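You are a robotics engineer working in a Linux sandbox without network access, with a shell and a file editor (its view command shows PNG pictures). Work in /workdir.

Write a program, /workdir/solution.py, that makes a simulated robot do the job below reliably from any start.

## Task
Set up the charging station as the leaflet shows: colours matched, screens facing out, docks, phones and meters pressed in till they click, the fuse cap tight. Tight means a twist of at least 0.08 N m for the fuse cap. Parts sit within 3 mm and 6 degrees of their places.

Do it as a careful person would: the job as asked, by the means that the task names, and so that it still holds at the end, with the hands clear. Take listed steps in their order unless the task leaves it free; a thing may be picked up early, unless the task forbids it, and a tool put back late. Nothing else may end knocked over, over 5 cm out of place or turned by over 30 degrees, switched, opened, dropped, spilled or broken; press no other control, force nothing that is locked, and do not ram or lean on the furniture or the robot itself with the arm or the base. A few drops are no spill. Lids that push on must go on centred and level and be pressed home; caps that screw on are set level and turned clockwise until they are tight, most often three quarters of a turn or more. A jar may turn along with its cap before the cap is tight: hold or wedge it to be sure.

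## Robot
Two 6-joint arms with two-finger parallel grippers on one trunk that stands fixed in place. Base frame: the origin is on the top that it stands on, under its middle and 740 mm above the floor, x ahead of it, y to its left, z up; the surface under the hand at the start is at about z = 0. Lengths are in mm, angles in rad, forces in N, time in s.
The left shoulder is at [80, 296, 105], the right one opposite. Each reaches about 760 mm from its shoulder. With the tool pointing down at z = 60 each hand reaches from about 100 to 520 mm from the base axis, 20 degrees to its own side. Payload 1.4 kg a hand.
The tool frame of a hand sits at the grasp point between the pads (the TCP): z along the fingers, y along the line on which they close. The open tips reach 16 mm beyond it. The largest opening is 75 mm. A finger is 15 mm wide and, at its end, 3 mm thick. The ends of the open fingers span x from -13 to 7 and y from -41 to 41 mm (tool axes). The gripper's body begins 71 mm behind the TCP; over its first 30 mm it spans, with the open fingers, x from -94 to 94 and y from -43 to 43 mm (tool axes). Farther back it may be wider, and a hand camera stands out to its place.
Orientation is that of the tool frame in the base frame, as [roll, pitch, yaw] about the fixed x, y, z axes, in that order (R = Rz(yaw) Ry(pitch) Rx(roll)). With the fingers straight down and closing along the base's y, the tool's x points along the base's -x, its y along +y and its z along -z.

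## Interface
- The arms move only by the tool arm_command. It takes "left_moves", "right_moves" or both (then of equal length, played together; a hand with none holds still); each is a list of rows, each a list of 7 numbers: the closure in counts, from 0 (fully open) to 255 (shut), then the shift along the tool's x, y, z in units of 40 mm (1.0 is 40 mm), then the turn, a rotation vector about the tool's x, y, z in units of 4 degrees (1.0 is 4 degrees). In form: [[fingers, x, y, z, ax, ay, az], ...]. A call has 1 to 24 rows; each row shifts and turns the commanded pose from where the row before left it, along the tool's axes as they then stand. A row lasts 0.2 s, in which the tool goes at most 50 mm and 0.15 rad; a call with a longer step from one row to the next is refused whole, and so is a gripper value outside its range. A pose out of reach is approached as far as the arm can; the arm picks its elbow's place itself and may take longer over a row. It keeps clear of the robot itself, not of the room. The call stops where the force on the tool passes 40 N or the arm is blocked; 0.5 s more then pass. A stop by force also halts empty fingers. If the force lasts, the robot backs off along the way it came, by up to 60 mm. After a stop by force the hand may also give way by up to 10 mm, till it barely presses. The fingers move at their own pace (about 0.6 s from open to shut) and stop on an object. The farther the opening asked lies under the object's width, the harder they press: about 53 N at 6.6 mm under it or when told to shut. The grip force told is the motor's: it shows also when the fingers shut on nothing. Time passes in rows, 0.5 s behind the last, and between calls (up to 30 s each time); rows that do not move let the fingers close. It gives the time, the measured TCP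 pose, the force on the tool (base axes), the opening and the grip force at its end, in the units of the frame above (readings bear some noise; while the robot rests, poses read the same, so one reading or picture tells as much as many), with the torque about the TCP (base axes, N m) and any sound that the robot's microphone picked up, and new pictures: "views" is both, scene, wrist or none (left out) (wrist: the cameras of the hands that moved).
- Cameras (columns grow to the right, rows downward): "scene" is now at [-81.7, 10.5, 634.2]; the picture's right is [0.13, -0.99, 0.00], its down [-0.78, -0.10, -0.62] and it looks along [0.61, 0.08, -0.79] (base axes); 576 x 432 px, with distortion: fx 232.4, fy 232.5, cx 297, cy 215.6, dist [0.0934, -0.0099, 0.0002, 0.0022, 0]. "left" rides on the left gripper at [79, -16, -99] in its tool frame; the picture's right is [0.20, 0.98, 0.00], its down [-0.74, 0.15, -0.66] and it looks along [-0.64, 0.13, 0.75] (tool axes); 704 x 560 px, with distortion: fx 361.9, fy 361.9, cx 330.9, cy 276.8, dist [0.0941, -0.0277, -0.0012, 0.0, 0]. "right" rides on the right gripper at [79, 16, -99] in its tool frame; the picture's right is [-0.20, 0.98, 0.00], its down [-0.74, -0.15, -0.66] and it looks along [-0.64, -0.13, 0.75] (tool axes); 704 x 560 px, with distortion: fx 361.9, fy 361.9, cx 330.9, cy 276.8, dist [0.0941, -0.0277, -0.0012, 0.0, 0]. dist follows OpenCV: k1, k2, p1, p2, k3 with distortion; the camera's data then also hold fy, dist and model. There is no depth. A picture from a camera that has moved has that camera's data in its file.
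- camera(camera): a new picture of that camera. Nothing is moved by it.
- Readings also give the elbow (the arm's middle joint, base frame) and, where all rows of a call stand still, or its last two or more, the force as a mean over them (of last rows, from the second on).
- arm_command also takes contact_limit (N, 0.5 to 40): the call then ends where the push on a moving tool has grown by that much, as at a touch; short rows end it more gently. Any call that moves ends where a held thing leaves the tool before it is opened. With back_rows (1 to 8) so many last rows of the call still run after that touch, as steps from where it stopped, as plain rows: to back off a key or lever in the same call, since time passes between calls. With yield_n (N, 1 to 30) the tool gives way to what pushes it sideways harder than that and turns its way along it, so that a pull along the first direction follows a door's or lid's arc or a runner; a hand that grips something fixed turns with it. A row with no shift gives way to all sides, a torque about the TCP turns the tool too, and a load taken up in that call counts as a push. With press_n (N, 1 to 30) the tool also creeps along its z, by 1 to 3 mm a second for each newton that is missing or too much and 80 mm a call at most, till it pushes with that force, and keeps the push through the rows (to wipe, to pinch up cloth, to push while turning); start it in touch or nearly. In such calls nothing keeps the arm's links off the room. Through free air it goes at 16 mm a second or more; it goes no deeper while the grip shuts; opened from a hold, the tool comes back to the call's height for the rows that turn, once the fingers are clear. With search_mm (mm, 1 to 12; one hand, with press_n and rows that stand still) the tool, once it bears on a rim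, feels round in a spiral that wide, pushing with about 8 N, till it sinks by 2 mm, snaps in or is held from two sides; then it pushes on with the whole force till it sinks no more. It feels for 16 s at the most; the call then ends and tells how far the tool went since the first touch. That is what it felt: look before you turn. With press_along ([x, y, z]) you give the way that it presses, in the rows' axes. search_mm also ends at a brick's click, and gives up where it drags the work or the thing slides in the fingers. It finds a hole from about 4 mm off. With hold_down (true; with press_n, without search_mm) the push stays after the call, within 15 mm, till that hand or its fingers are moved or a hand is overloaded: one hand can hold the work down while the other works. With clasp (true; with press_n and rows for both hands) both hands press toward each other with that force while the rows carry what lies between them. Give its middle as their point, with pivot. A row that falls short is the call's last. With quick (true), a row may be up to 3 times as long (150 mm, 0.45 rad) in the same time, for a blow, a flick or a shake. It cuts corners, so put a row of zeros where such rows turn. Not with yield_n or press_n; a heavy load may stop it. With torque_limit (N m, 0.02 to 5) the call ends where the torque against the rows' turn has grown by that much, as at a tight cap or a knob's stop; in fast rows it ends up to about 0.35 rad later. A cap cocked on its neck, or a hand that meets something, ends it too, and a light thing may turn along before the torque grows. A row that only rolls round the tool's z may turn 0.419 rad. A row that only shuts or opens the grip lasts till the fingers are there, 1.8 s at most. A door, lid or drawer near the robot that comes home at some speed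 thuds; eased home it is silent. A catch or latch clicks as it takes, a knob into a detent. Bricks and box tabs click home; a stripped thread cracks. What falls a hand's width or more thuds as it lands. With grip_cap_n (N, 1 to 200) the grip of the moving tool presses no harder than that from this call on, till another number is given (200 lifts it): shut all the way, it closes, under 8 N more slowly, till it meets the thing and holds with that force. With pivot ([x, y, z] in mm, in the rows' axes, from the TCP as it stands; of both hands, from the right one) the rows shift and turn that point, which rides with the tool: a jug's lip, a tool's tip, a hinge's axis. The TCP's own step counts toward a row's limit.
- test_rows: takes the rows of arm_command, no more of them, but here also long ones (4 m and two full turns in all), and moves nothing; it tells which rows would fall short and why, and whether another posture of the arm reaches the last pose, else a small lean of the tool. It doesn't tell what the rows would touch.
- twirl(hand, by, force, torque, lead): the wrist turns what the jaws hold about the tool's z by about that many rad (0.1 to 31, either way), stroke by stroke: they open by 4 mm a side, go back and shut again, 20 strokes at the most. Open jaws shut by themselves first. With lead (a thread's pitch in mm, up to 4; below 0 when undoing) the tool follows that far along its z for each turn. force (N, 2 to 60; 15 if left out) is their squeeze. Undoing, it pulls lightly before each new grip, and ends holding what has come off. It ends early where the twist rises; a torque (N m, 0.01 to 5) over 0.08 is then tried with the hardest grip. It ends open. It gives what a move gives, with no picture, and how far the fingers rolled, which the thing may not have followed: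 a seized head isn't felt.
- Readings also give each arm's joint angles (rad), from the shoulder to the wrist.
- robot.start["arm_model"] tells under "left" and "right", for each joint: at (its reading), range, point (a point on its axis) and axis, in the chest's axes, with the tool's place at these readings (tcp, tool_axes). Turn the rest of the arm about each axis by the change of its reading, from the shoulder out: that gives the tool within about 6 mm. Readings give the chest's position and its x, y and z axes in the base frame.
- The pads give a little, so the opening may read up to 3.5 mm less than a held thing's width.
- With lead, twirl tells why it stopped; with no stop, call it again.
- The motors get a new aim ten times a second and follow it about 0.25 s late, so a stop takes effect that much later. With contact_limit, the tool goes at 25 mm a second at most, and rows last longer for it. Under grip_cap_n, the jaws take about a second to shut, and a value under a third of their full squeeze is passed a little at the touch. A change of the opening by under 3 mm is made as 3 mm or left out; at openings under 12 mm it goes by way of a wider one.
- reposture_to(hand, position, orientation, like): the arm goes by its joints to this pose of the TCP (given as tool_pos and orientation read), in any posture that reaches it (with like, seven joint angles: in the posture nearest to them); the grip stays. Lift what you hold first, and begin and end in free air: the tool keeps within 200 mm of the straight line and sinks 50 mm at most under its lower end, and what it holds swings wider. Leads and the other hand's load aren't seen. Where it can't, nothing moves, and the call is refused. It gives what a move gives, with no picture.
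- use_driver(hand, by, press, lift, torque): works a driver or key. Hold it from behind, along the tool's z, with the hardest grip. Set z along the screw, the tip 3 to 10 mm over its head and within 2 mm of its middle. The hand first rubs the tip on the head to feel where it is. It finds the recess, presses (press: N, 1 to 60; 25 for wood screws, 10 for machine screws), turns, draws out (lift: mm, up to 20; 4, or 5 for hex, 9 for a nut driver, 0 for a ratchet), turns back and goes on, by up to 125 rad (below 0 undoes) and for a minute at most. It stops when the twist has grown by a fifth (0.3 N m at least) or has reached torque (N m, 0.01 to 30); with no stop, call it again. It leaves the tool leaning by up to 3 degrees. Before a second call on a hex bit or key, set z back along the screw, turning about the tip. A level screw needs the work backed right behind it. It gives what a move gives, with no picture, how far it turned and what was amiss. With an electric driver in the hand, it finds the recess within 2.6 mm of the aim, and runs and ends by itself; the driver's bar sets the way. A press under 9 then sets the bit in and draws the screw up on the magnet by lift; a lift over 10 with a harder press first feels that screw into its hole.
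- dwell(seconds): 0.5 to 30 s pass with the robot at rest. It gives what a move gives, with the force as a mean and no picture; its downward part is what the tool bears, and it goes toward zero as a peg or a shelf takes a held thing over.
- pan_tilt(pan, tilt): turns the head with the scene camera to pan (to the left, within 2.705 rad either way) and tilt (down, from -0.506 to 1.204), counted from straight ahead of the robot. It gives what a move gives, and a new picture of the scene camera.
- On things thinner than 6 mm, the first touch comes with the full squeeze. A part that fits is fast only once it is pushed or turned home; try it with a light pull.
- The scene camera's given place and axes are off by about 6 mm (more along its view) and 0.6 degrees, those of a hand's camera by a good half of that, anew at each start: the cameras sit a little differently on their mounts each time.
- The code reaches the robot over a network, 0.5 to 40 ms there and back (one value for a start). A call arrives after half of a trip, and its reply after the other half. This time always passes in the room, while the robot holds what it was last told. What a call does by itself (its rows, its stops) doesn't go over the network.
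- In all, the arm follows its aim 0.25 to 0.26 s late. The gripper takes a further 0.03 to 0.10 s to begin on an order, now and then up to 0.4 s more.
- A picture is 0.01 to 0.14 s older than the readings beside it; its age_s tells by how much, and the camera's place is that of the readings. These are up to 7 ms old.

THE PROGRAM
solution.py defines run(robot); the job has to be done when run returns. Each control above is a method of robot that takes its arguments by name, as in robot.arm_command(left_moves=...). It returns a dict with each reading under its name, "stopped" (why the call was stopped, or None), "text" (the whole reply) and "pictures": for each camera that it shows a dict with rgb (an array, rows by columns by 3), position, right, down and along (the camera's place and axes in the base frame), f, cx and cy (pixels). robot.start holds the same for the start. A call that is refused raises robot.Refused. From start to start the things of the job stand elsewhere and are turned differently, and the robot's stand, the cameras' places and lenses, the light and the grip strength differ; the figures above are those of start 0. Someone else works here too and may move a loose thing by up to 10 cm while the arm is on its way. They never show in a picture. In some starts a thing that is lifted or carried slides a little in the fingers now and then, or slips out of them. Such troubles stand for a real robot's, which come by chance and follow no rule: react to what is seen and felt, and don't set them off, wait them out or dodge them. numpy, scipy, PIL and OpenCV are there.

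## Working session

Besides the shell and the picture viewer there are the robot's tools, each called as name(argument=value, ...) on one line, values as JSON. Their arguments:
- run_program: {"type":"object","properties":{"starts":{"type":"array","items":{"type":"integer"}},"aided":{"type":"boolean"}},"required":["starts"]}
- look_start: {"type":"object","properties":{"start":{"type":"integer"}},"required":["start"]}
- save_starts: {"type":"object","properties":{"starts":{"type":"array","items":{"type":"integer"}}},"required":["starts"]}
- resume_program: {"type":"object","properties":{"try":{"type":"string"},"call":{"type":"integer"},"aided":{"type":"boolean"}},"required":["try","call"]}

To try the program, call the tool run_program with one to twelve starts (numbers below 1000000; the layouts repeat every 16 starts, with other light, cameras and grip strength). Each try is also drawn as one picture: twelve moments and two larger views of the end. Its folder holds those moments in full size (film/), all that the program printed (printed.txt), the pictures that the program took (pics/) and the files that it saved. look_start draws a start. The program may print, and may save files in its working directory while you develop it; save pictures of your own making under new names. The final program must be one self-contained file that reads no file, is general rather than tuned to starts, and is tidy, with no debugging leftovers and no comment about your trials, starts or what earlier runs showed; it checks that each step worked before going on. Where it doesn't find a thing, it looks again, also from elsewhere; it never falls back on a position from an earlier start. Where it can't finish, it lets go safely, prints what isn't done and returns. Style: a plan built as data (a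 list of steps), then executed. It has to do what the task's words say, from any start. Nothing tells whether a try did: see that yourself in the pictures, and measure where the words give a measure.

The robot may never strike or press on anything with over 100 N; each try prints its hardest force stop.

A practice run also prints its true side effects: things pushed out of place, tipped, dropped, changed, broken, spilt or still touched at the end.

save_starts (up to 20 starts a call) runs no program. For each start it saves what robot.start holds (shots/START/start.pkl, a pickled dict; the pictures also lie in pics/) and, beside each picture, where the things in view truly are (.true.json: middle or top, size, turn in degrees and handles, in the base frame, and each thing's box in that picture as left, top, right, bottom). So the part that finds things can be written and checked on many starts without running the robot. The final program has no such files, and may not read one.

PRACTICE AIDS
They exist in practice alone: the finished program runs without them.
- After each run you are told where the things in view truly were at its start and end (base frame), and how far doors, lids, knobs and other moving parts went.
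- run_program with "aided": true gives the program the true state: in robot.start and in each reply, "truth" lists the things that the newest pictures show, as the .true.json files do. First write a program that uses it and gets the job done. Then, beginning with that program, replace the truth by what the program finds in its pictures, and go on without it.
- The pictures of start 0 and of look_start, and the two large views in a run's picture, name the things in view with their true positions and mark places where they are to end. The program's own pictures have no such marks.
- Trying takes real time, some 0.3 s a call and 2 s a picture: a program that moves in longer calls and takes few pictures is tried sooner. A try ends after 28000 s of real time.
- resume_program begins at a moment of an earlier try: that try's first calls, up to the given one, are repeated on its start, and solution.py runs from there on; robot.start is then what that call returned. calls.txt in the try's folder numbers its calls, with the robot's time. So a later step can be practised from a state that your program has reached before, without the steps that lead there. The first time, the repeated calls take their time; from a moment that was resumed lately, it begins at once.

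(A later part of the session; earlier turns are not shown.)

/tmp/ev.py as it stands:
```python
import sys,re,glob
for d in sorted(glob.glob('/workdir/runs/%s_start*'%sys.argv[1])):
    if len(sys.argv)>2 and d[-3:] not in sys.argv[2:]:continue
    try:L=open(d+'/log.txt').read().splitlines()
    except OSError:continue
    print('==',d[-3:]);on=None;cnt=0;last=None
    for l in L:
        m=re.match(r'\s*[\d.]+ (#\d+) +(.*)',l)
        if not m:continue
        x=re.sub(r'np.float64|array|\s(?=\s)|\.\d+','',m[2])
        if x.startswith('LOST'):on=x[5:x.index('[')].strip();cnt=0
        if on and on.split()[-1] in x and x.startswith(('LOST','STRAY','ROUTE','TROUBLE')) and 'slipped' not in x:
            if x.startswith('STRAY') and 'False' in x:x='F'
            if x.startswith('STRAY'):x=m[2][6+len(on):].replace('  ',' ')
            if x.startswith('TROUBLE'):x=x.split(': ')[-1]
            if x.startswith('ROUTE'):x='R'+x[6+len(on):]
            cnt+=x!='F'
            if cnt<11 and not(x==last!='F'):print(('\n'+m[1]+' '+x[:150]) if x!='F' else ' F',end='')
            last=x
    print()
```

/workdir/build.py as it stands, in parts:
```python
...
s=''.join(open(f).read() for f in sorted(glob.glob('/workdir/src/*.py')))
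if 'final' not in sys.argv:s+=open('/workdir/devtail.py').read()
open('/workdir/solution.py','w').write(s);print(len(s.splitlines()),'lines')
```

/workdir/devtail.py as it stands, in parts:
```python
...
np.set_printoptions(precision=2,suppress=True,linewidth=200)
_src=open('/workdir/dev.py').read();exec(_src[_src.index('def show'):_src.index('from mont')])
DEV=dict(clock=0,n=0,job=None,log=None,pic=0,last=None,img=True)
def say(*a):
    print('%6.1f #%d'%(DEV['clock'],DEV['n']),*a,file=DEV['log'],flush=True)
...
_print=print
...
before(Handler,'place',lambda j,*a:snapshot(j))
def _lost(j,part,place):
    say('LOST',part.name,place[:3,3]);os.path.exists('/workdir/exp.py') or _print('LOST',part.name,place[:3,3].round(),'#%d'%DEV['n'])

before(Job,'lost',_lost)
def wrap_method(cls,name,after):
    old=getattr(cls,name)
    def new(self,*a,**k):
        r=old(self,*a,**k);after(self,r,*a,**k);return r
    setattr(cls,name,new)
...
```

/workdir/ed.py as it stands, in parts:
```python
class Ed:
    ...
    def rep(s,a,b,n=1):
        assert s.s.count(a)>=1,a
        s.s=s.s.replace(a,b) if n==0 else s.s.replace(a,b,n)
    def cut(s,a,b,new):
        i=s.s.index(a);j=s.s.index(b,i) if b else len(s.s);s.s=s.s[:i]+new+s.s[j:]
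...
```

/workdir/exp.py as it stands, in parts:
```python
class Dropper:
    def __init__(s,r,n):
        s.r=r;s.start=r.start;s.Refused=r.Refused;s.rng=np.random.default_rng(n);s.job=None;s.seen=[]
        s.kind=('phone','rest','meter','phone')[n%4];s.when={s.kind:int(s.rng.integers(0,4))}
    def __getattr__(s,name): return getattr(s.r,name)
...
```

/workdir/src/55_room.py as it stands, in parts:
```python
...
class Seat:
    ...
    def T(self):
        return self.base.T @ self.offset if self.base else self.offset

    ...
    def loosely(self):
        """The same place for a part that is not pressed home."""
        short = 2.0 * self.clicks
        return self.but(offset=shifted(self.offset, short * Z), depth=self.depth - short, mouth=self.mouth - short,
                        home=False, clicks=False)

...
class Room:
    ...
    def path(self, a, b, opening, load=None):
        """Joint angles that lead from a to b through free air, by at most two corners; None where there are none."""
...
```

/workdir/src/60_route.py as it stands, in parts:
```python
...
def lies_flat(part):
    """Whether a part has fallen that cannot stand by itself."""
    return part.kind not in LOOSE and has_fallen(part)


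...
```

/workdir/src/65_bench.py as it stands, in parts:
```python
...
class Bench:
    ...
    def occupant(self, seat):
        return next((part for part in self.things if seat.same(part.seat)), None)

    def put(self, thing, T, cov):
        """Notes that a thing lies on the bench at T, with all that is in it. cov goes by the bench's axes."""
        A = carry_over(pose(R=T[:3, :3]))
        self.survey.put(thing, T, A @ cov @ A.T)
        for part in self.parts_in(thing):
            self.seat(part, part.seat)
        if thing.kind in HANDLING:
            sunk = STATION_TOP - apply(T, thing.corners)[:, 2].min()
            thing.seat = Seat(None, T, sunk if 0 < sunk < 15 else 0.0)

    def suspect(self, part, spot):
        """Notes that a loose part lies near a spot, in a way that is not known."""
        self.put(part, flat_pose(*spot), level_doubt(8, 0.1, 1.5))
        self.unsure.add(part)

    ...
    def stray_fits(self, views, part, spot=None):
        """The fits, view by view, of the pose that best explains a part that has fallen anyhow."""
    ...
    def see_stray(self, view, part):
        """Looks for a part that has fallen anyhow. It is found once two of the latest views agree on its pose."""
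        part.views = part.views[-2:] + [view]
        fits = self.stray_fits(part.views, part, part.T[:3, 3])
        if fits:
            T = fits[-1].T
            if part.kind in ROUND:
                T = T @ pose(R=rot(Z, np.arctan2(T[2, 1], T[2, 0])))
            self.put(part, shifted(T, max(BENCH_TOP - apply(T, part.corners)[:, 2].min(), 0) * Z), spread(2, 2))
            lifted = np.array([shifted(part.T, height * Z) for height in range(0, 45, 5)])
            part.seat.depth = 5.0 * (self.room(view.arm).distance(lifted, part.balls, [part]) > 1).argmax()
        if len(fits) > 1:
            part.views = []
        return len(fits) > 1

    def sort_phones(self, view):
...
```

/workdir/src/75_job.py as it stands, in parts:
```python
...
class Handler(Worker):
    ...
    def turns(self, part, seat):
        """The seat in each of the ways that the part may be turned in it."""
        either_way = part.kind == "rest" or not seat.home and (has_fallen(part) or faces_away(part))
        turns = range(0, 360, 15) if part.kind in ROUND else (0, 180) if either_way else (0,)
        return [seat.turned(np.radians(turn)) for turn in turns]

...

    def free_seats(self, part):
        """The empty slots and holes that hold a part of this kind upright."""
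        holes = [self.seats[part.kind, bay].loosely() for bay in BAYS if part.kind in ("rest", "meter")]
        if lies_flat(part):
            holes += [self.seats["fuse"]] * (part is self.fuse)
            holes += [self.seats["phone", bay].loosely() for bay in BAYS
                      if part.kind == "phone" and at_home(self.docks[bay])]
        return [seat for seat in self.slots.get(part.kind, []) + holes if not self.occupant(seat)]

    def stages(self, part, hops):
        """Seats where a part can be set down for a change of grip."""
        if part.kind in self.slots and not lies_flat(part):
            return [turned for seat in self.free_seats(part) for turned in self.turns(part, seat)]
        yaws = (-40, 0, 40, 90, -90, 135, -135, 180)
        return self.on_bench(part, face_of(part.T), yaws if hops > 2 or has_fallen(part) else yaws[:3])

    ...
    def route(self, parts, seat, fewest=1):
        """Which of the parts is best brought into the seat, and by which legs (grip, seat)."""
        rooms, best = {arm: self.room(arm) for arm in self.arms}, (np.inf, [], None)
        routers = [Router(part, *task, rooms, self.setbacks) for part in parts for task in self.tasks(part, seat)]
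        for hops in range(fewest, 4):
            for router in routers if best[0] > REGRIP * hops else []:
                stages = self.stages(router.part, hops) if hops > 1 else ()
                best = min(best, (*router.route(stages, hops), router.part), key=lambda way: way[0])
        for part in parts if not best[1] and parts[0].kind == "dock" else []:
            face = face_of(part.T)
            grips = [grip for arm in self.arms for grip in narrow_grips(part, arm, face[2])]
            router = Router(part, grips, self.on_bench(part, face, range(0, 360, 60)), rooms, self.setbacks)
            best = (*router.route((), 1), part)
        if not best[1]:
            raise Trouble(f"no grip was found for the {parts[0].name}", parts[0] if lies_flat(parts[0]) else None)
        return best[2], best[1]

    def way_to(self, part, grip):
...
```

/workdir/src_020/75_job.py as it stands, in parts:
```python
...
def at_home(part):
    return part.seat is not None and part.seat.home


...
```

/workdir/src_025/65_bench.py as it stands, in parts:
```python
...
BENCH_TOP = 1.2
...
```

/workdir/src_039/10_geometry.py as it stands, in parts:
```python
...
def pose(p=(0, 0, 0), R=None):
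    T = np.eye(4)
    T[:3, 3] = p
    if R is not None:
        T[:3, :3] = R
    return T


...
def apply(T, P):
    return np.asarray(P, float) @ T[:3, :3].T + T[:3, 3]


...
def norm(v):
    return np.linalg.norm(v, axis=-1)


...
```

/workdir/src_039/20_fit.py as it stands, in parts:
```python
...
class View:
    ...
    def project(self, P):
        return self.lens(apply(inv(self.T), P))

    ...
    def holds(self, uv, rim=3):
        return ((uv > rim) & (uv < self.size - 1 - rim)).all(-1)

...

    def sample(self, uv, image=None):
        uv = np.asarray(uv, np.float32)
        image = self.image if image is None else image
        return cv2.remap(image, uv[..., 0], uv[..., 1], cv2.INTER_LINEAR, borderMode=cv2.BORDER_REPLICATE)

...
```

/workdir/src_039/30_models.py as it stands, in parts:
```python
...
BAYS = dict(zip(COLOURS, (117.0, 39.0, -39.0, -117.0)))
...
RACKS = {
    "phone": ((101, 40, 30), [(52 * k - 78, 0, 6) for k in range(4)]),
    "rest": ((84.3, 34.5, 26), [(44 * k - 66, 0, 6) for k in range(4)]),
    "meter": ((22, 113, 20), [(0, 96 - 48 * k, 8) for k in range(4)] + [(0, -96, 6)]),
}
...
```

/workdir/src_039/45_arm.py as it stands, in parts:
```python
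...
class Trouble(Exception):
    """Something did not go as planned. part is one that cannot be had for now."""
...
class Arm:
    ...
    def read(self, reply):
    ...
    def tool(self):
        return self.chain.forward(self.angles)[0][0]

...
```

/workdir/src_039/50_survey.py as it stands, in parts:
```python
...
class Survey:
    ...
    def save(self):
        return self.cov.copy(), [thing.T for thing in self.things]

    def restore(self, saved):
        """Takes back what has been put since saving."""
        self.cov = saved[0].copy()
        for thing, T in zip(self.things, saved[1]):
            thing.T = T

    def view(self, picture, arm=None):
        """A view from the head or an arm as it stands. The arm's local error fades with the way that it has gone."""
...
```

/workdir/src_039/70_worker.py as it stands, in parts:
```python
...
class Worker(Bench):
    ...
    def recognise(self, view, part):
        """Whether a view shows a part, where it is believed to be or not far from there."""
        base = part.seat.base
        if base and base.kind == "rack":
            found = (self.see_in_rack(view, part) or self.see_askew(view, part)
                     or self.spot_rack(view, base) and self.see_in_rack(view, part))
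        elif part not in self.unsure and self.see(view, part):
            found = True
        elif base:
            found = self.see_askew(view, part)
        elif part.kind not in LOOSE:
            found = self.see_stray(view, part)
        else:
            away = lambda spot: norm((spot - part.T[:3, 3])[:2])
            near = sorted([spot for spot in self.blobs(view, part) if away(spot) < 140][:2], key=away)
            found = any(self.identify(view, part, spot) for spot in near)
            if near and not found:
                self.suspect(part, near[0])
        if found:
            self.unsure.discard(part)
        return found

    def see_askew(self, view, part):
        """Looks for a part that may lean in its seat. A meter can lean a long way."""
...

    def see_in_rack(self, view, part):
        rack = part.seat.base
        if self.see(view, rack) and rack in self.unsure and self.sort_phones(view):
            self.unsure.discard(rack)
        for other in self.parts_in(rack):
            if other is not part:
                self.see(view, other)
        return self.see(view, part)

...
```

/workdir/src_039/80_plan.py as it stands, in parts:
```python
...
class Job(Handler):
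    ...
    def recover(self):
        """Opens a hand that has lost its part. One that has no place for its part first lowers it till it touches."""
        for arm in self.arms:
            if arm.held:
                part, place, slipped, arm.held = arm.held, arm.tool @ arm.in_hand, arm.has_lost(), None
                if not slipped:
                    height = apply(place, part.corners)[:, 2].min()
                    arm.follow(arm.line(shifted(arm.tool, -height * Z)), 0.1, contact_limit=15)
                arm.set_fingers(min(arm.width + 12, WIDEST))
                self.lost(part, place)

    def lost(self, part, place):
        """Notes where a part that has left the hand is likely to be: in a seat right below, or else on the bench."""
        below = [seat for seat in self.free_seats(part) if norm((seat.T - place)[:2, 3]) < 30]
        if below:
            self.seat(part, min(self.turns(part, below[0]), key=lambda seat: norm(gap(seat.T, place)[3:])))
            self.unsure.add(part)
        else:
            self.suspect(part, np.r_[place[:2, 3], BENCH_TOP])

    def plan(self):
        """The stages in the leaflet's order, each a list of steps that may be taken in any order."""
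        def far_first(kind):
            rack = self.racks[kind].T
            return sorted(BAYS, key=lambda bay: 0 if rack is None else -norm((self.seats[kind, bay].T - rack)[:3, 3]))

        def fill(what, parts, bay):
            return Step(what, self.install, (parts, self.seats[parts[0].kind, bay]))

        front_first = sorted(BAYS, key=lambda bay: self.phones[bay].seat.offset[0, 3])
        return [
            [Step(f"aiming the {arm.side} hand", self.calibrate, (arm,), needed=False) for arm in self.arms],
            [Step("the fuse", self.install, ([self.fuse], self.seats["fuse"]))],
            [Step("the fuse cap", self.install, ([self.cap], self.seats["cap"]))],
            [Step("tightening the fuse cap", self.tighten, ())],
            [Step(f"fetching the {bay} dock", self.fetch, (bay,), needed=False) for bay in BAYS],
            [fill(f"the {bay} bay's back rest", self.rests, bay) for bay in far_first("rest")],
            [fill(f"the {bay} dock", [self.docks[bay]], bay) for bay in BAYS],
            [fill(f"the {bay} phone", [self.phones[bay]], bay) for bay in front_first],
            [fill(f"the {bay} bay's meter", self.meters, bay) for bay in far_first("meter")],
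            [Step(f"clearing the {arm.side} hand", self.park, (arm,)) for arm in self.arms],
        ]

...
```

```bash
cd /workdir; cat > /tmp/e.py <<'E'
import sys;sys.path.insert(0,'/workdir')
from ed import Ed
with Ed('75_job.py') as e:
    e.cut('    def free_seats(self, part):','    def stages(self','')
    e.rep('''            return [turned for seat in self.free_seats(part) for turned in self.turns(part, seat)]
        yaws''','''            seats = [seat for seat in self.free_seats(part) if seat.base.kind != "dock"]
            return [turned for seat in seats for turned in self.turns(part, seat)]
        yaws''')
    e.rep('''        if not best[1]:
            raise Trouble(f"no grip was found for the {parts[0].name}", parts[0] if lies_flat(parts[0]) else None)
''','''        if not best[1]:
            self.unsure.update(filter(lies_flat, parts))
            raise Trouble(f"no grip was found for the {parts[0].name}", parts[0] if lies_flat(parts[0]) else None)
''')
with Ed('65_bench.py') as e:
    e.rep('''    def put(self, thing, T, cov):''','''    def free_seats(self, part):
        """The empty slots and holes that hold a part of this kind upright."""
        holes = [self.seats[part.kind, bay] for bay in BAYS if part.kind in RACKS]
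        holes = [seat.loosely() for seat in holes if seat.base is self.station or at_home(seat.base)]
        return [seat for seat in self.slots[part.kind] + holes if not self.occupant(seat)]

    def put(self, thing, T, cov):''')
    e.rep('''        """Looks for a part that has fallen anyhow. It is found once two of the latest views agree on its pose."""
        part.views = part.views[-2:] + [view]
        fits = self.stray_fits(part.views, part, part.T[:3, 3])
        if fits:
''','''        """Looks for a part that has fallen anyhow. It is found once two of the latest views agree on its pose."""
        part.views = part.views[-2:] + [view]
        fits = self.stray_fits(part.views, part, part.T[:3, 3])
        found = len(fits) > 1 and any(fit.view.frames(apply(fit.T, part.corners)) for fit in fits)
        if fits:
''')
    e.rep('''        if len(fits) > 1:
            part.views = []
        return len(fits) > 1
''','''        if found:
            part.views = []
        return found
''')
with Ed('70_worker.py') as e:
    e.rep('found = self.see_stray(view, part)','found = self.see_in_seats(view, part) or self.see_stray(view, part)')
    e.rep('''    def see_in_rack(self''','''    def see_in_seats(self, view, part):
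        """Looks whether a part has dropped into one of the empty seats near by."""
        saved, before = self.survey.save(), part.seat
        for seat in [seat for seat in self.free_seats(part) if norm((seat.T - part.T)[:2, 3]) < 90]:
            self.seat(part, seat)
            if self.see_askew(view, part):
                return True
        self.survey.restore(saved)
        part.seat = before
        return False

    def see_in_rack(self''')
with Ed('80_plan.py') as e:
    e.cut('                self.lost(part, place)','    def plan(self)','''                self.suspect(part, np.r_[place[:2, 3], BENCH_TOP])

''')
with Ed('20_fit.py') as e:
    e.rep('''    def sample(self, uv''','''    def frames(self, P):
        """Whether all the points lie within the picture."""
        return self.holds(self.project(P), 3).all()

    def sample(self, uv''')
s=open('/workdir/devtail.py').read()
a=s.index('def _lost');b=s.index('def wrap_method')
s=s[:a]+'''def _lost(j):
    for a in j.arms:
        if a.held:
            place=a.tool@a.in_hand;say('LOST',a.held.name,place[:3,3]);os.path.exists('/workdir/exp.py') or _print('LOST',a.held.name,place[:3,3].round(),'#%d'%DEV['n'])
before(Job,'recover',_lost)
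'''+s[b:]
open('/workdir/devtail.py','w').write(s)
E
python /tmp/e.py; python build.py; grep -n "def holds" -A4 src/20_fit.py; grep -n "def save" -A12 src/50_survey.py; grep -n "self.view\b\|self.view," src/20_fit.py; sed -n '/def recover/,/def plan/p' src/80_plan.py
```

```text
2728 lines
112:    def holds(self, uv, rim=3):
113-        return ((uv > rim) & (uv < self.size - 1 - rim)).all(-1)
114-
115-    def shows(self, thing):
116-        """Whether the middle of a thing lies well within the picture."""
38:    def save(self):
39-        return self.cov.copy(), [thing.T for thing in self.things]
40-
41-    def restore(self, saved):
42-        """Takes back what has been put since saving."""
43-        self.cov = saved[0].copy()
44-        for thing, T in zip(self.things, saved[1]):
45-            thing.T = T
46-
47-    def view(self, picture, arm=None):
48-        """A view from the head or an arm as it stands. The arm's local error fades with the way that it has gone."""
49-        view = View(picture, arm.gains if arm else None)
50-        view.arm = arm
148:        self.view, self.count = view, 0
194:        colours = sum(self.view.sample(line + k * along) for k in (-1, 0, 1)) / 3
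198:        return rise / np.sqrt(np.maximum(colours[:, 1:-1].mean(2), 0.03) + 0.1) * self.view.holds(line[:, 1:-1], 0)
216:        self.view, self.shape, self.others = view, shape, others
228:        edges = Edges(self.view, self.shape, self.T, self.others, 4.0)
255:        edges = Edges(self.view, self.shape, self.T, self.others, 2.5)
    def recover(self):
        """Opens a hand that has lost its part. One that has no place for its part first lowers it till it touches."""
        for arm in self.arms:
            if arm.held:
                part, place, slipped, arm.held = arm.held, arm.tool @ arm.in_hand, arm.has_lost(), None
                if not slipped:
                    height = apply(place, part.corners)[:, 2].min()
                    arm.follow(arm.line(shifted(arm.tool, -height * Z)), 0.1, contact_limit=15)
                arm.set_fingers(min(arm.width + 12, WIDEST))
                self.suspect(part, np.r_[place[:2, 3], BENCH_TOP])

    def plan(self):
```

```bash
cd /workdir; sed -i 's/return self.holds(self.project(P), 3).all()/return self.holds(self.project(P)).all()/' src/20_fit.py; python build.py; sed -i "s/s.kind=('phone','rest','meter','phone')\[n%4\]/s.kind=('phone','rest','meter')[n%3]/; s/rng.integers(0,4))}/rng.integers(0,3))}/" exp.py; python -c "import ast;ast.parse(open('/workdir/solution.py').read())"
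```

```text
2728 lines
```

run_program(starts=[194,195,196,197,198,199,300,301,302,303,304,305], aided=true)

```text
start 194: the program ran to its end; ended at 857 s after 512 calls; force stops 0; side effects: none; picture: runs/041_start194/film.png
truly, at the start (base frame, mm): back rest middle [341.0, -222.0, 51.0], turned -105.0 degrees; back rest middle [384.0, -233.0, 51.0], turned -105.0 degrees; back rest middle [426.0, -244.0, 51.0], turned -105.0 degrees; back rest middle [469.0, -255.0, 51.0], turned -105.0 degrees; red dock middle [275.0, -136.0, 15.0], turned -139.0 degrees; red phone middle [432.0, 392.0, 70.0], turned -78.0 degrees; plug-in meter middle [167.0, -33.0, 41.0], turned -77.0 degrees; yellow dock middle [317.0, 302.0, 15.0], turned -75.0 degrees; yellow phone middle [533.0, 414.0, 70.0], turned -78.0 degrees; plug-in meter middle [178.0, -80.0, 41.0], turned -77.0 degrees; green dock middle [159.0, 158.0, 15.0], turned -7.0 degrees; green phone middle [381.0, 381.0, 70.0], turned -78.0 degrees; plug-in meter middle [189.0, -126.0, 41.0], turned -77.0 degrees; blue dock middle [99.0, 143.0, 13.0], turned 158.0 degrees; blue phone middle [482.0, 403.0, 70.0], turned -78.0 degrees; plug-in meter middle [200.0, -173.0, 41.0], turned -77.0 degrees
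truly, at the end (base frame, mm): back rest middle [410.0, -24.0, 59.0], turned -91.0 degrees; fuse middle [211.0, -220.0, 24.0], turned -77.0 degrees; red dock middle [390.0, 210.0, 41.0], turned -89.0 degrees; red phone middle [400.0, 210.0, 110.0], turned -89.0 degrees; plug-in meter middle [334.0, -24.0, 57.0], turned -89.0 degrees; yellow dock middle [390.0, 132.0, 41.0], turned -90.0 degrees; yellow phone middle [400.0, 132.0, 110.0], turned -90.0 degrees; plug-in meter middle [334.0, 54.0, 57.0], turned -91.0 degrees; green dock middle [390.0, 54.0, 41.0], turned -90.0 degrees; green phone middle [400.0, 54.0, 110.0], turned -90.0 degrees; plug-in meter middle [334.0, 210.0, 57.0], turned -91.0 degrees; blue dock middle [390.0, -24.0, 41.0], turned -90.0 degrees; blue phone middle [400.0, -24.0, 110.0], turned -90.0 degrees; plug-in meter middle [334.0, 132.0, 57.0], turned -89.0 degrees; fuse cap middle [204.0, -283.0, 12.0], turned 82.0 degrees; meter holder middle [189.0, -126.0, 11.0], turned -77.0 degrees
meter undone []
clock 857 calls 512 cpu 79

start 195: the program ran to its end; ended at 705 s after 422 calls; force stops 0; side effects: none; picture: runs/041_start195/film.png
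truly, at the start (base frame, mm): back rest middle [375.0, -260.0, 51.0], turned -91.0 degrees; back rest middle [419.0, -261.0, 51.0], turned -91.0 degrees; back rest middle [463.0, -262.0, 51.0], turned -91.0 degrees; back rest middle [507.0, -262.0, 51.0], turned -91.0 degrees; red dock middle [200.0, 158.0, 14.0], turned -149.0 degrees; red phone middle [322.0, 382.0, 70.0], turned -73.0 degrees; plug-in meter middle [282.0, 2.0, 41.0], turned -81.0 degrees; yellow dock middle [212.0, 5.0, 15.0], turned 89.0 degrees; yellow phone middle [422.0, 414.0, 70.0], turned -73.0 degrees; plug-in meter middle [290.0, -45.0, 41.0], turned -81.0 degrees; green dock middle [511.0, 110.0, 15.0], turned 2.0 degrees; green phone middle [273.0, 367.0, 70.0], turned -73.0 degrees; plug-in meter middle [298.0, -93.0, 41.0], turned -81.0 degrees; blue dock middle [296.0, 140.0, 15.0], turned 0.0 degrees; blue phone middle [372.0, 398.0, 70.0], turned -73.0 degrees; plug-in meter middle [306.0, -140.0, 41.0], turned -81.0 degrees
truly, at the end (base frame, mm): back rest middle [460.0, 210.0, 59.0], turned -90.0 degrees; back rest middle [460.0, -24.0, 59.0], turned -90.0 degrees; red dock middle [440.0, 210.0, 41.0], turned -89.0 degrees; red phone middle [450.0, 210.0, 110.0], turned -89.0 degrees; plug-in meter middle [282.0, 2.0, 41.0], turned -81.0 degrees; yellow dock middle [440.0, 132.0, 41.0], turned -90.0 degrees; yellow phone middle [450.0, 132.0, 110.0], turned -90.0 degrees; plug-in meter middle [290.0, -45.0, 41.0], turned -81.0 degrees; green dock middle [440.0, 54.0, 41.0], turned -90.0 degrees; green phone middle [450.0, 54.0, 110.0], turned -90.0 degrees; plug-in meter middle [298.0, -93.0, 41.0], turned -81.0 degrees; blue dock middle [440.0, -24.0, 41.0], turned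 -90.0 degrees; blue phone middle [450.0, -24.0, 110.0], turned -90.0 degrees; plug-in meter middle [306.0, -140.0, 41.0], turned -81.0 degrees; fuse cap middle [187.0, -80.0, 10.0], turned -112.0 degrees; phone holder middle [348.0, 390.0, 17.0], turned -73.0 degrees
phone undone []
clock 705 calls 422 cpu 59

start 196: the program ran to its end; ended at 276 s after 153 calls; force stops 0; side effects: none; picture: runs/041_start196/film.png
truly, at the start (base frame, mm): back rest middle [422.0, -168.0, 51.0], turned -119.0 degrees; back rest middle [461.0, -189.0, 51.0], turned -119.0 degrees; back rest middle [499.0, -211.0, 51.0], turned -119.0 degrees; back rest middle [538.0, -232.0, 51.0], turned -119.0 degrees; red dock middle [248.0, 97.0, 15.0], turned 163.0 degrees; red phone middle [382.0, 363.0, 70.0], turned -83.0 degrees; plug-in meter middle [277.0, -7.0, 41.0], turned -88.0 degrees; yellow dock middle [618.0, 392.0, 13.0], turned -37.0 degrees; yellow phone middle [485.0, 377.0, 70.0], turned -83.0 degrees; plug-in meter middle [278.0, -55.0, 41.0], turned -88.0 degrees; green phone middle [331.0, 357.0, 70.0], turned -83.0 degrees; plug-in meter middle [280.0, -103.0, 41.0], turned -88.0 degrees; blue dock middle [346.0, -21.0, 15.0], turned 77.0 degrees; blue phone middle [434.0, 370.0, 70.0], turned -83.0 degrees; plug-in meter middle [282.0, -151.0, 41.0], turned -88.0 degrees; fuse cap middle [157.0, -201.0, 10.0], turned 108.0 degrees
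truly, at the end (base frame, mm): back rest middle [460.0, 260.0, 59.0], turned -90.0 degrees; back rest middle [460.0, 182.0, 59.0], turned -91.0 degrees; back rest middle [460.0, 104.0, 59.0], turned -90.0 degrees; back rest middle [460.0, 26.0, 59.0], turned -90.0 degrees; red dock middle [248.0, 97.0, 15.0], turned 163.0 degrees; red phone middle [382.0, 363.0, 70.0], turned -83.0 degrees; plug-in meter middle [277.0, -7.0, 41.0], turned -88.0 degrees; yellow dock middle [618.0, 392.0, 13.0], turned -37.0 degrees; yellow phone middle [485.0, 377.0, 70.0], turned -83.0 degrees; plug-in meter middle [278.0, -55.0, 41.0], turned -88.0 degrees; green dock middle [154.0, 361.0, 13.0], turned 103.0 degrees; green phone middle [331.0, 357.0, 70.0], turned -83.0 degrees; plug-in meter middle [280.0, -103.0, 41.0], turned -88.0 degrees; blue dock middle [346.0, -21.0, 15.0], turned 77.0 degrees; blue phone middle [434.0, 370.0, 70.0], turned -83.0 degrees; plug-in meter middle [282.0, -151.0, 41.0], turned -88.0 degrees
rest undone []
clock 276 calls 153 cpu 25

start 197: the program ran to its end; ended at 881 s after 524 calls; force stops 0; side effects: none; picture: runs/041_start197/film.png
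truly, at the start (base frame, mm): back rest middle [419.0, -289.0, 51.0], turned -88.0 degrees; back rest middle [463.0, -288.0, 51.0], turned -88.0 degrees; back rest middle [507.0, -286.0, 51.0], turned -88.0 degrees; back rest middle [551.0, -285.0, 51.0], turned -88.0 degrees; red dock middle [157.0, 0.0, 13.0], turned 86.0 degrees; red phone middle [432.0, 302.0, 70.0], turned -92.0 degrees; plug-in meter middle [319.0, -106.0, 41.0], turned -112.0 degrees; yellow dock middle [121.0, 197.0, 13.0], turned 54.0 degrees; yellow phone middle [535.0, 299.0, 70.0], turned -92.0 degrees; plug-in meter middle [301.0, -150.0, 41.0], turned -112.0 degrees; green dock middle [312.0, 180.0, 15.0], turned -134.0 degrees; green phone middle [379.0, 303.0, 70.0], turned -92.0 degrees; plug-in meter middle [282.0, -195.0, 41.0], turned -112.0 degrees; blue dock middle [243.0, 160.0, 15.0], turned -82.0 degrees; blue phone middle [483.0, 300.0, 70.0], turned -92.0 degrees; plug-in meter middle [264.0, -239.0, 41.0], turned -112.0 degrees
truly, at the end (base frame, mm): back rest middle [460.0, 160.0, 59.0], turned -90.0 degrees; back rest middle [460.0, 82.0, 59.0], turned -90.0 degrees; back rest middle [459.0, 4.0, 59.0], turned -90.0 degrees; back rest middle [460.0, -74.0, 59.0], turned -90.0 degrees; red dock middle [440.0, 160.0, 41.0], turned -90.0 degrees; red phone middle [450.0, 160.0, 110.0], turned -90.0 degrees; plug-in meter middle [384.0, 160.0, 57.0], turned -89.0 degrees; yellow dock middle [440.0, 82.0, 41.0], turned -89.0 degrees; yellow phone middle [450.0, 82.0, 110.0], turned -90.0 degrees; plug-in meter middle [384.0, 82.0, 57.0], turned -90.0 degrees; green dock middle [440.0, 4.0, 41.0], turned -90.0 degrees; green phone middle [450.0, 4.0, 110.0], turned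 -90.0 degrees; plug-in meter middle [384.0, -74.0, 58.0], turned 91.0 degrees; blue dock middle [440.0, -74.0, 41.0], turned -90.0 degrees; blue phone middle [450.0, -74.0, 110.0], turned -90.0 degrees; plug-in meter middle [384.0, 4.0, 57.0], turned -89.0 degrees
meter undone ["the blue bay's meter"]
clock 881 calls 524 cpu 84

start 198: the program ran to its end; ended at 766 s after 438 calls; force stops 0; side effects: none; picture: runs/041_start198/film.png
truly, at the start (base frame, mm): back rest middle [361.0, -229.0, 51.0], turned -76.0 degrees; back rest middle [403.0, -218.0, 51.0], turned -76.0 degrees; back rest middle [446.0, -208.0, 51.0], turned -76.0 degrees; back rest middle [489.0, -198.0, 51.0], turned -76.0 degrees; red dock middle [158.0, 90.0, 13.0], turned -114.0 degrees; red phone middle [338.0, 335.0, 70.0], turned -72.0 degrees; plug-in meter middle [261.0, 0.0, 41.0], turned -95.0 degrees; yellow dock middle [302.0, 131.0, 15.0], turned 38.0 degrees; yellow phone middle [436.0, 369.0, 70.0], turned -70.0 degrees; plug-in meter middle [257.0, -48.0, 41.0], turned -95.0 degrees; green dock middle [236.0, 166.0, 15.0], turned 109.0 degrees; green phone middle [289.0, 317.0, 70.0], turned -71.0 degrees; plug-in meter middle [252.0, -96.0, 41.0], turned -95.0 degrees; blue dock middle [204.0, 244.0, 15.0], turned 126.0 degrees; blue phone middle [387.0, 352.0, 70.0], turned -72.0 degrees; plug-in meter middle [248.0, -144.0, 41.0], turned -95.0 degrees
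truly, at the end (base frame, mm): back rest middle [460.0, 210.0, 59.0], turned -90.0 degrees; back rest middle [460.0, -24.0, 59.0], turned -90.0 degrees; red dock middle [440.0, 210.0, 41.0], turned -89.0 degrees; red phone middle [450.0, 210.0, 110.0], turned -89.0 degrees; plug-in meter middle [261.0, 0.0, 41.0], turned -95.0 degrees; yellow dock middle [440.0, 132.0, 41.0], turned -90.0 degrees; yellow phone middle [450.0, 132.0, 110.0], turned -90.0 degrees; plug-in meter middle [257.0, -48.0, 41.0], turned -95.0 degrees; green dock middle [440.0, 54.0, 41.0], turned -90.0 degrees; green phone middle [450.0, 54.0, 110.0], turned -90.0 degrees; plug-in meter middle [252.0, -96.0, 41.0], turned -95.0 degrees; blue dock middle [440.0, -24.0, 41.0], turned -90.0 degrees; blue phone middle [450.0, -24.0, 110.0], turned -90.0 degrees; plug-in meter middle [248.0, -144.0, 41.0], turned -95.0 degrees; fuse cap middle [280.0, -276.0, 12.0], turned 37.0 degrees; phone holder middle [363.0, 343.0, 17.0], turned -71.0 degrees
phone undone []
clock 766 calls 438 cpu 81

start 199: the program ran to its end; ended at 2866 s after 1961 calls; force stops 0; side effects: none; picture: runs/041_start199/film.png
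truly, at the start (base frame, mm): back rest middle [374.0, -179.0, 51.0], turned -60.0 degrees; back rest middle [413.0, -158.0, 51.0], turned -60.0 degrees; back rest middle [451.0, -136.0, 51.0], turned -60.0 degrees; back rest middle [489.0, -114.0, 51.0], turned -60.0 degrees; fuse middle [268.0, -74.0, 24.0], turned -77.0 degrees; red dock middle [345.0, 387.0, 15.0], turned -166.0 degrees; red phone middle [415.0, 499.0, 70.0], turned -86.0 degrees; plug-in meter middle [223.0, 112.0, 41.0], turned -77.0 degrees; yellow dock middle [269.0, 304.0, 15.0], turned -172.0 degrees; yellow phone middle [518.0, 507.0, 70.0], turned -86.0 degrees; plug-in meter middle [234.0, 66.0, 41.0], turned -77.0 degrees; green dock middle [300.0, 191.0, 15.0], turned 137.0 degrees; green phone middle [363.0, 495.0, 70.0], turned -86.0 degrees; plug-in meter middle [245.0, 19.0, 41.0], turned -77.0 degrees; blue dock middle [327.0, 74.0, 15.0], turned 93.0 degrees; blue phone middle [466.0, 503.0, 70.0], turned -86.0 degrees
truly, at the end (base frame, mm): back rest middle [458.0, 310.0, 59.0], turned -90.0 degrees; back rest middle [464.0, 147.0, 38.0], turned -8.0 degrees; back rest middle [459.0, 232.0, 59.0], turned -90.0 degrees; back rest middle [458.0, 76.0, 59.0], turned -90.0 degrees; red dock middle [345.0, 387.0, 15.0], turned -166.0 degrees; red phone middle [415.0, 499.0, 70.0], turned -86.0 degrees; plug-in meter middle [223.0, 112.0, 41.0], turned -77.0 degrees; yellow dock middle [269.0, 304.0, 15.0], turned -172.0 degrees; yellow phone middle [518.0, 507.0, 70.0], turned -86.0 degrees; plug-in meter middle [234.0, 66.0, 41.0], turned -77.0 degrees; green dock middle [300.0, 191.0, 15.0], turned 137.0 degrees; green phone middle [363.0, 495.0, 70.0], turned -86.0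 degrees; plug-in meter middle [245.0, 19.0, 41.0], turned -77.0 degrees; blue dock middle [327.0, 74.0, 15.0], turned 93.0 degrees; blue phone middle [466.0, 503.0, 70.0], turned -86.0 degrees; plug-in meter middle [257.0, -28.0, 41.0], turned -77.0 degrees
rest undone ["the green bay's back rest"]
clock 2866 calls 1961 cpu 187

start 300: the program ran to its end; ended at 935 s after 520 calls; force stops 0; side effects: none; picture: runs/041_start300/film.png
truly, at the start (base frame, mm): back rest middle [409.0, -231.0, 51.0], turned -102.0 degrees; back rest middle [452.0, -239.0, 51.0], turned -102.0 degrees; back rest middle [495.0, -248.0, 51.0], turned -102.0 degrees; back rest middle [538.0, -257.0, 51.0], turned -102.0 degrees; red dock middle [509.0, -72.0, 15.0], turned -76.0 degrees; red phone middle [367.0, 367.0, 70.0], turned -83.0 degrees; plug-in meter middle [255.0, 23.0, 41.0], turned -84.0 degrees; yellow dock middle [243.0, 264.0, 15.0], turned 126.0 degrees; yellow phone middle [470.0, 380.0, 70.0], turned -83.0 degrees; plug-in meter middle [261.0, -25.0, 41.0], turned -84.0 degrees; green dock middle [113.0, -2.0, 13.0], turned 135.0 degrees; green phone middle [315.0, 360.0, 70.0], turned -83.0 degrees; plug-in meter middle [266.0, -72.0, 41.0], turned -84.0 degrees; blue dock middle [199.0, 177.0, 14.0], turned 50.0 degrees; blue phone middle [418.0, 373.0, 70.0], turned -83.0 degrees; plug-in meter middle [271.0, -120.0, 41.0], turned -84.0 degrees
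truly, at the end (base frame, mm): back rest middle [459.0, 210.0, 59.0], turned -90.0 degrees; back rest middle [461.0, 132.0, 59.0], turned -90.0 degrees; back rest middle [460.0, -24.0, 59.0], turned -90.0 degrees; red dock middle [440.0, 210.0, 41.0], turned -90.0 degrees; red phone middle [450.0, 210.0, 110.0], turned -89.0 degrees; plug-in meter middle [255.0, 23.0, 41.0], turned -84.0 degrees; yellow dock middle [440.0, 132.0, 41.0], turned -90.0 degrees; yellow phone middle [450.0, 132.0, 110.0], turned -90.0 degrees; plug-in meter middle [261.0, -25.0, 41.0], turned -84.0 degrees; green dock middle [440.0, 54.0, 41.0], turned -89.0 degrees; green phone middle [450.0, 54.0, 110.0], turned -90.0 degrees; plug-in meter middle [266.0, -72.0, 41.0], turned -84.0 degrees; blue dock middle [440.0, -24.0, 41.0], turned -90.0 degrees; blue phone middle [450.0, -24.0, 110.0], turned -90.0 degrees; plug-in meter middle [271.0, -120.0, 41.0], turned -84.0 degrees; fuse cap middle [336.0, -16.0, 12.0], turned 42.0 degrees
phone undone []
clock 935 calls 520 cpu 125

start 301: the program ran to its end; ended at 438 s after 205 calls; force stops 0; side effects: none; picture: runs/041_start301/film.png
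truly, at the start (base frame, mm): back rest middle [364.0, -305.0, 51.0], turned -127.0 degrees; back rest middle [399.0, -331.0, 51.0], turned -127.0 degrees; back rest middle [434.0, -358.0, 51.0], turned -127.0 degrees; back rest middle [469.0, -384.0, 51.0], turned -127.0 degrees; red dock middle [299.0, 123.0, 15.0], turned 163.0 degrees; red phone middle [464.0, 253.0, 70.0], turned -84.0 degrees; plug-in meter middle [281.0, -100.0, 41.0], turned -97.0 degrees; yellow dock middle [366.0, 370.0, 15.0], turned 7.0 degrees; yellow phone middle [567.0, 265.0, 70.0], turned -84.0 degrees; plug-in meter middle [275.0, -148.0, 41.0], turned -97.0 degrees; green dock middle [171.0, -85.0, 13.0], turned 26.0 degrees; green phone middle [407.0, 247.0, 70.0], turned -84.0 degrees; plug-in meter middle [270.0, -196.0, 41.0], turned -97.0 degrees; blue dock middle [264.0, -41.0, 15.0], turned 29.0 degrees; blue phone middle [515.0, 259.0, 70.0], turned -84.0 degrees; plug-in meter middle [264.0, -243.0, 41.0], turned -97.0 degrees
truly, at the end (base frame, mm): back rest middle [460.0, 110.0, 59.0], turned -90.0 degrees; back rest middle [460.0, -46.0, 59.0], turned -91.0 degrees; back rest middle [488.0, -243.0, 27.0], turned -119.0 degrees; back rest middle [458.0, 32.0, 59.0], turned -90.0 degrees; fuse middle [258.0, -291.0, 24.0], turned -97.0 degrees; red dock middle [299.0, 123.0, 15.0], turned 163.0 degrees; red phone middle [464.0, 253.0, 70.0], turned -84.0 degrees; plug-in meter middle [281.0, -100.0, 41.0], turned -97.0 degrees; yellow dock middle [366.0, 370.0, 15.0], turned 7.0 degrees; yellow phone middle [567.0, 265.0, 70.0], turned -83.0 degrees; plug-in meter middle [275.0, -148.0, 41.0], turned -97.0 degrees; green dock middle [171.0, -85.0, 13.0],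 turned 26.0 degrees; green phone middle [408.0, 247.0, 70.0], turned -83.0 degrees; plug-in meter middle [270.0, -196.0, 41.0], turned -97.0 degrees; blue dock middle [264.0, -41.0, 15.0], turned 29.0 degrees; blue phone middle [515.0, 259.0, 70.0], turned -83.0 degrees
rest undone ["the blue bay's back rest"]
clock 438 calls 205 cpu 92

start 302: the program ran to its end; ended at 888 s after 524 calls; force stops 0; side effects: none; picture: runs/041_start302/film.png
truly, at the start (base frame, mm): back rest middle [436.0, -155.0, 51.0], turned -64.0 degrees; back rest middle [476.0, -136.0, 51.0], turned -64.0 degrees; back rest middle [515.0, -116.0, 51.0], turned -64.0 degrees; back rest middle [555.0, -97.0, 51.0], turned -64.0 degrees; red dock middle [308.0, 533.0, 15.0], turned -25.0 degrees; red phone middle [459.0, 454.0, 70.0], turned -84.0 degrees; plug-in meter middle [264.0, 104.0, 41.0], turned -78.0 degrees; yellow dock middle [154.0, 453.0, 13.0], turned 73.0 degrees; yellow phone middle [562.0, 465.0, 70.0], turned -84.0 degrees; plug-in meter middle [274.0, 57.0, 41.0], turned -78.0 degrees; green dock middle [191.0, 24.0, 13.0], turned -52.0 degrees; green phone middle [407.0, 449.0, 70.0], turned -84.0 degrees; plug-in meter middle [284.0, 10.0, 41.0], turned -78.0 degrees; blue dock middle [256.0, 260.0, 15.0], turned -56.0 degrees; blue phone middle [510.0, 460.0, 70.0], turned -84.0 degrees; plug-in meter middle [293.0, -37.0, 41.0], turned -78.0 degrees
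truly, at the end (base frame, mm): back rest middle [460.0, 310.0, 59.0], turned -90.0 degrees; back rest middle [460.0, 232.0, 59.0], turned -90.0 degrees; back rest middle [460.0, 154.0, 59.0], turned -90.0 degrees; back rest middle [460.0, 76.0, 59.0], turned -90.0 degrees; red dock middle [440.0, 310.0, 41.0], turned -90.0 degrees; red phone middle [450.0, 310.0, 110.0], turned -90.0 degrees; plug-in meter middle [384.0, 310.0, 57.0], turned -90.0 degrees; yellow dock middle [440.0, 232.0, 41.0], turned -90.0 degrees; yellow phone middle [450.0, 232.0, 110.0], turned -90.0 degrees; plug-in meter middle [384.0, 232.0, 57.0], turned -90.0 degrees; green dock middle [440.0, 154.0, 41.0], turned -90.0 degrees; green phone middle [450.0, 154.0, 110.0], turned -90.0 degrees; plug-in meter middle [384.0, 154.0, 57.0], turned -92.0 degrees; blue dock middle [440.0, 76.0, 41.0], turned -90.0 degrees; blue phone middle [450.0, 76.0, 110.0], turned -90.0 degrees; plug-in meter middle [384.0, 76.0, 57.0], turned -90.0 degrees
meter undone []
clock 888 calls 524 cpu 99

start 303: the simulator could not run this start; take another

start 304: the program ran to its end; ended at 484 s after 222 calls; force stops 0; side effects: none; picture: runs/041_start304/film.png
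truly, at the start (base frame, mm): back rest middle [362.0, -293.0, 51.0], turned -93.0 degrees; back rest middle [406.0, -296.0, 51.0], turned -93.0 degrees; back rest middle [450.0, -298.0, 51.0], turned -93.0 degrees; back rest middle [493.0, -300.0, 51.0], turned -93.0 degrees; red dock middle [384.0, -199.0, 15.0], turned -26.0 degrees; red phone middle [417.0, 358.0, 70.0], turned -116.0 degrees; plug-in meter middle [265.0, 40.0, 41.0], turned -94.0 degrees; yellow dock middle [280.0, 263.0, 15.0], turned 63.0 degrees; yellow phone middle [511.0, 312.0, 70.0], turned -116.0 degrees; plug-in meter middle [261.0, -8.0, 41.0], turned -94.0 degrees; green dock middle [298.0, 149.0, 15.0], turned -87.0 degrees; green phone middle [371.0, 381.0, 70.0], turned -116.0 degrees; plug-in meter middle [258.0, -56.0, 41.0], turned -94.0 degrees; blue dock middle [200.0, 181.0, 14.0], turned 139.0 degrees; blue phone middle [464.0, 335.0, 70.0], turned -116.0 degrees; plug-in meter middle [254.0, -104.0, 41.0], turned -94.0 degrees
truly, at the end (base frame, mm): back rest middle [460.0, 160.0, 59.0], turned -91.0 degrees; back rest middle [460.0, 82.0, 59.0], turned -90.0 degrees; back rest middle [530.0, -132.0, 21.0], turned -89.0 degrees; back rest middle [458.0, 4.0, 59.0], turned -90.0 degrees; fuse middle [251.0, -152.0, 24.0], turned -94.0 degrees; red dock middle [384.0, -199.0, 15.0], turned -26.0 degrees; red phone middle [417.0, 358.0, 70.0], turned -116.0 degrees; plug-in meter middle [265.0, 40.0, 41.0], turned -94.0 degrees; yellow dock middle [280.0, 263.0, 15.0], turned 63.0 degrees; yellow phone middle [511.0, 312.0, 70.0], turned -116.0 degrees; plug-in meter middle [261.0, -8.0, 41.0], turned -94.0 degrees; green dock middle [298.0, 149.0, 15.0], turned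 -87.0 degrees; green phone middle [371.0, 381.0, 70.0], turned -116.0 degrees; plug-in meter middle [258.0, -56.0, 41.0], turned -94.0 degrees; blue dock middle [200.0, 181.0, 14.0], turned 139.0 degrees; blue phone middle [464.0, 335.0, 70.0], turned -116.0 degrees
rest undone ["the blue bay's back rest"]
clock 484 calls 222 cpu 75

start 305: the program ran to its end; ended at 911 s after 532 calls; force stops 0; side effects: none; picture: runs/041_start305/film.png
truly, at the start (base frame, mm): back rest middle [374.0, -277.0, 51.0], turned -103.0 degrees; back rest middle [417.0, -286.0, 51.0], turned -103.0 degrees; back rest middle [460.0, -296.0, 51.0], turned -103.0 degrees; back rest middle [503.0, -306.0, 51.0], turned -103.0 degrees; red dock middle [316.0, 146.0, 15.0], turned -64.0 degrees; red phone middle [418.0, 257.0, 70.0], turned -93.0 degrees; plug-in meter middle [290.0, -149.0, 41.0], turned -86.0 degrees; yellow dock middle [382.0, 362.0, 15.0], turned -93.0 degrees; yellow phone middle [522.0, 252.0, 70.0], turned -93.0 degrees; plug-in meter middle [293.0, -197.0, 41.0], turned -86.0 degrees; green dock middle [128.0, 36.0, 13.0], turned -55.0 degrees; green phone middle [366.0, 260.0, 70.0], turned -93.0 degrees; plug-in meter middle [296.0, -245.0, 41.0], turned -86.0 degrees; blue dock middle [210.0, 80.0, 15.0], turned -118.0 degrees; blue phone middle [470.0, 255.0, 70.0], turned -93.0 degrees; plug-in meter middle [299.0, -293.0, 41.0], turned -86.0 degrees
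truly, at the end (base frame, mm): back rest middle [461.0, 110.0, 59.0], turned -90.0 degrees; back rest middle [461.0, 32.0, 59.0], turned -90.0 degrees; back rest middle [460.0, -46.0, 59.0], turned -90.0 degrees; back rest middle [461.0, -124.0, 59.0], turned -90.0 degrees; red dock middle [440.0, 110.0, 41.0], turned -89.0 degrees; red phone middle [450.0, 110.0, 110.0], turned -89.0 degrees; plug-in meter middle [384.0, 110.0, 57.0], turned -91.0 degrees; yellow dock middle [440.0, 32.0, 41.0], turned -90.0 degrees; yellow phone middle [450.0, 32.0, 110.0], turned -90.0 degrees; plug-in meter middle [384.0, 32.0, 57.0], turned -90.0 degrees; green dock middle [440.0, -46.0, 41.0], turned -89.0 degrees; green phone middle [450.0, -46.0, 110.0], turned -89.0 degrees; plug-in meter middle [384.0, -124.0, 57.0], turned -90.0 degrees; blue dock middle [440.0, -124.0, 41.0], turned -90.0 degrees; blue phone middle [450.0, -124.0, 110.0], turned -91.0 degrees; plug-in meter middle [384.0, -46.0, 57.0], turned -90.0 degrees
meter undone []
clock 911 calls 532 cpu 96
```

```bash
cd /workdir; python /tmp/ev.py 041 | cut -c1-170 | head -100
```

```text
== 194

#422 LOST meter [328 57 52] F
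#429  True [308.17 25.41 32.33] [-0.02 0.01 1. ] 25.0 []
#429 R [307 25 1] -3 [('left', 't32 z48 w24', ([332, 60]))]
#451 R [166 -30 10] 16 [('left', 't24 z48 w24', ([178, -77])), ('right', 't36 z48 w24', ([334, -17 ]))]
#484 R [175 -76 11 ] 17 [('right', 't36 z48 w24', ([334, -17]))]
== 195

#326 LOST green phone [290 348 74]
#329 R [258 369 9] 19 [('left', 't28 z88 w58', ([442, 60]))]
#352 R307 386 9] 19 [('left', 't24 z88 w58', ([439, 216]))]
#376 R[357 403 8] 19 [('left', 't40 z88 w58', ([444 , -17]))]
#396 Re [406 420 8] 18 [('left', 't32 z100 w58', ([440, 138]))]
== 196

#25 LOST back rest [ 471 -193 43]
#32 R [ 432 -169 8] -29 [('left', 't44 z68 w50', ([473, 257]))]
#55 R [ 474 -196 9] -29 [('right', 't36 z68 w50', ([474, 19])), ('left', 't32 z68 w50', ([476 , 175]))]
#81 R [475 19 16] -1 [('left', 't32 z68 w50', ([477, 175]))]
#104 R [ 510 -218 8] -30 [('right', 't52 z68 w50', ([477, 96]))]
#127 R [ 548 -241 7] -30 [('right', 't36 z68 w50', ([476, 17]))]
== 197

#413 LOST meter [383 5 60] F
#418  True [346.38  9.64 14.67] [-0.06 1.  0.01] 5.0 [([348.0, 11.0, 14.0], 90)]
#418 R [354 -20 14] -164 [('right', 't85 z43 w12', ([ 348, -360 ])), ('right', 't60 z31 w12', ([381, -76]))]
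#433 R [ 346 -360 15] -180 [('right', 't60 z31 w12', ([381, -75]))]
#496 no grip was found for the meter
#496 R [ 258 -240 10] -25 [('right', 't36 z48 w24', ([382, 2]))]
#520 no grip was found for the meter
== 198

#358 LOST red phone [431 216 97] F
#363  True [415.51 248.74 96.45] [-0.01 -0.  1. ] 10.0 []
#363 R [414 248 34] 3 [('left', 't24 z88 w58', ([446, 212]))]
#384 Re [381 352 7 ] 20 [('left', 't40 z88 w58', ([448, -21]))]
#410 Rone [430 370 6] 19 [('left', 't32 z100 w58', ([446, 134]))]
== 199

#72 LOST back rest [452 58 70] F
#79 R [459 241 14] 2 [('left', 't24 z68 w50', ([463, 241]))]
#89 the back rest was not where it had been
#89 R [ 461 -128 7] 30 [('right', 't48 z68 w50', ([466, 84])), ('left', 't16 z42 w50', ([463, 240]))]
#167 TROUBLE the back rest did not go into its seat; trying another way
#189 R [ 460 -127 7] 31 [('right', 't40 z42 w50', ([466, 84])), ('left', 't16 z42 w50', ([463, 240]))]
#215 R [466 85 15] 1 [('left', 't16 z42 w50', ([463, 241]))]
#240 R [ 498 -105 7] 31 [('right', 't40 z42 w50', ([466, 84])), ('left', 't20 z68 w50', ([465, 162]))]
#263 R [466 84 15] 1 [('left', 't20 z68 w50', ([464, 162]))]
#341 TROUBLE the back rest did not go into its seat; trying another way
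== 300

#331 LOST green phone [423 128 103] F F F F F
#347  True [307.5 177.53 27.07] [ 0.95 -0.03 -0.3 ] 5.0 [([320.0, 169.0, 26.0], 108)]
#347 R [365 187 45] -177 [('left', 't90 z62 w58', ([336, 194])), ('left', 't80 z62 w58', ([441, 66]))]
#361 R [335 194 7] -45 [('left', 't80 z62 w58', ([441, 66 ]))]
#384 R [441 66 50] -177 [('left', 't28 z88 w58', ([296, 368])), ('left', 't32 z74 w10', ([441, 66]))]
#407 no grip was found for the green phone
#407 R348 376 8] 10 [('left', 't24 z100 w58', ([436, 222]))]
#428 R[400 384 8] 10 [('left', 't32 z100 w58', ([443, -11]))]
#452 Re [451 393 8] 9 [('left', 't28 z100 w58', ([438, 144]))]
== 301

#23 LOST back rest [ 535 -119 72] F F F F F F F F F F F F F F F
#80  True [369.61 15.98 37.4 ] [ 0.6  0.07 -0.8 ] 40.0 [([488.0, -243.0, 27.0], 90)]
#80 no grip was found for the back rest
#80 R [ 374 -300 7] -37 [('right', 't28 z68 w50', ([470, -41])), ('left', 't40 z68 w50', ([470, 114]))]
#105 R [470 -42 16] 0 [('left', 't40 z68 w50', ([469, 113]))]
#142 R [ 479 -379 8] -37 [('right', 't40 z68 w50', ([469, 35]))]
#164 R [ 409 -326 8] -36 [('right', 't28 z68 w50', ([469, -42]))]
#184 no back rest got into its seat F F F F
== 302

#436 LOST meter [387 155 57] F F F
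#448  True [319.46 167.07  8.43] [ 1.  -0.06 -0.02] 5.0 [([313.0, 165.0, 8.0], 90)]
#448 R [340 144 8] 60 [('left', 't50 z31 w24', ([280, 60]))]
#470 R [279 60 9] -167 [('left', 't12 z48 w12', ([388, 159]))]
#496 R [301 -33 9 ] 11 [('left', 't36 z48 w24', ([390, 81]))]
== 304

#90 LOST back rest [490 -94 60] F F F F F F F F F F F F F
#140  True [369.67 49.72 37.29] [ 0.6 -0.08 0.79] 40.0 [([530.0, -132.0, 21.0], 66)]
#140 R [ 494 -315 8] -5 [('right', 't32 z68 w50', ([470, -10]))]
#166 R [395 44 3] -2 [('right', 't20 z68 w50', ([468, -88]))] F
#172 the back rest was not where it had been
#172 R [394 44 2] -1 [('right', 't24 z68 w50', ([468, -88 ]))] F
#182 the back rest was not where it had been
#182 R [394 44 3. ] -2 [('right', 't20 z68 w50', ([468, -88]))] F
#190 the back rest was not where it had been
#190 R [394 44 2] -2 [('right', 't24 z68 w50', ([468, -88 ]))] F
== 305

#373 LOST meter [379 82 65] F
#380  True [375.14 80.34 47.03] [ 0.02 -1.  -0.01] 5.0 [([375.0, 76.0, 48.0], 90)]
#380 R [371 49 47] -7 [('left', 't50 z31 w12', ([383, 37]))]
#403 R [383 37 27] -178 [('left', 't36 z48 w24', ([382, 115 ])), ('left', 't0 z48 w12', ([382, 115 ]))]
#431 R [381 115 27] -179 [('left', 't0 z48 w12', ([382, 115]))]
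#454 R [ 297 -193 9] 3 [('right', 't36 z48 w24', ([383, 37]))]
#481 R [ 305 -289 9] 4 [('right', 't36 z48 w24', ([385, -40]))]
#506 R [ 301 -241 9] 4 [('right', 't32 z48 w24', ([ 386 , -118]))]
```

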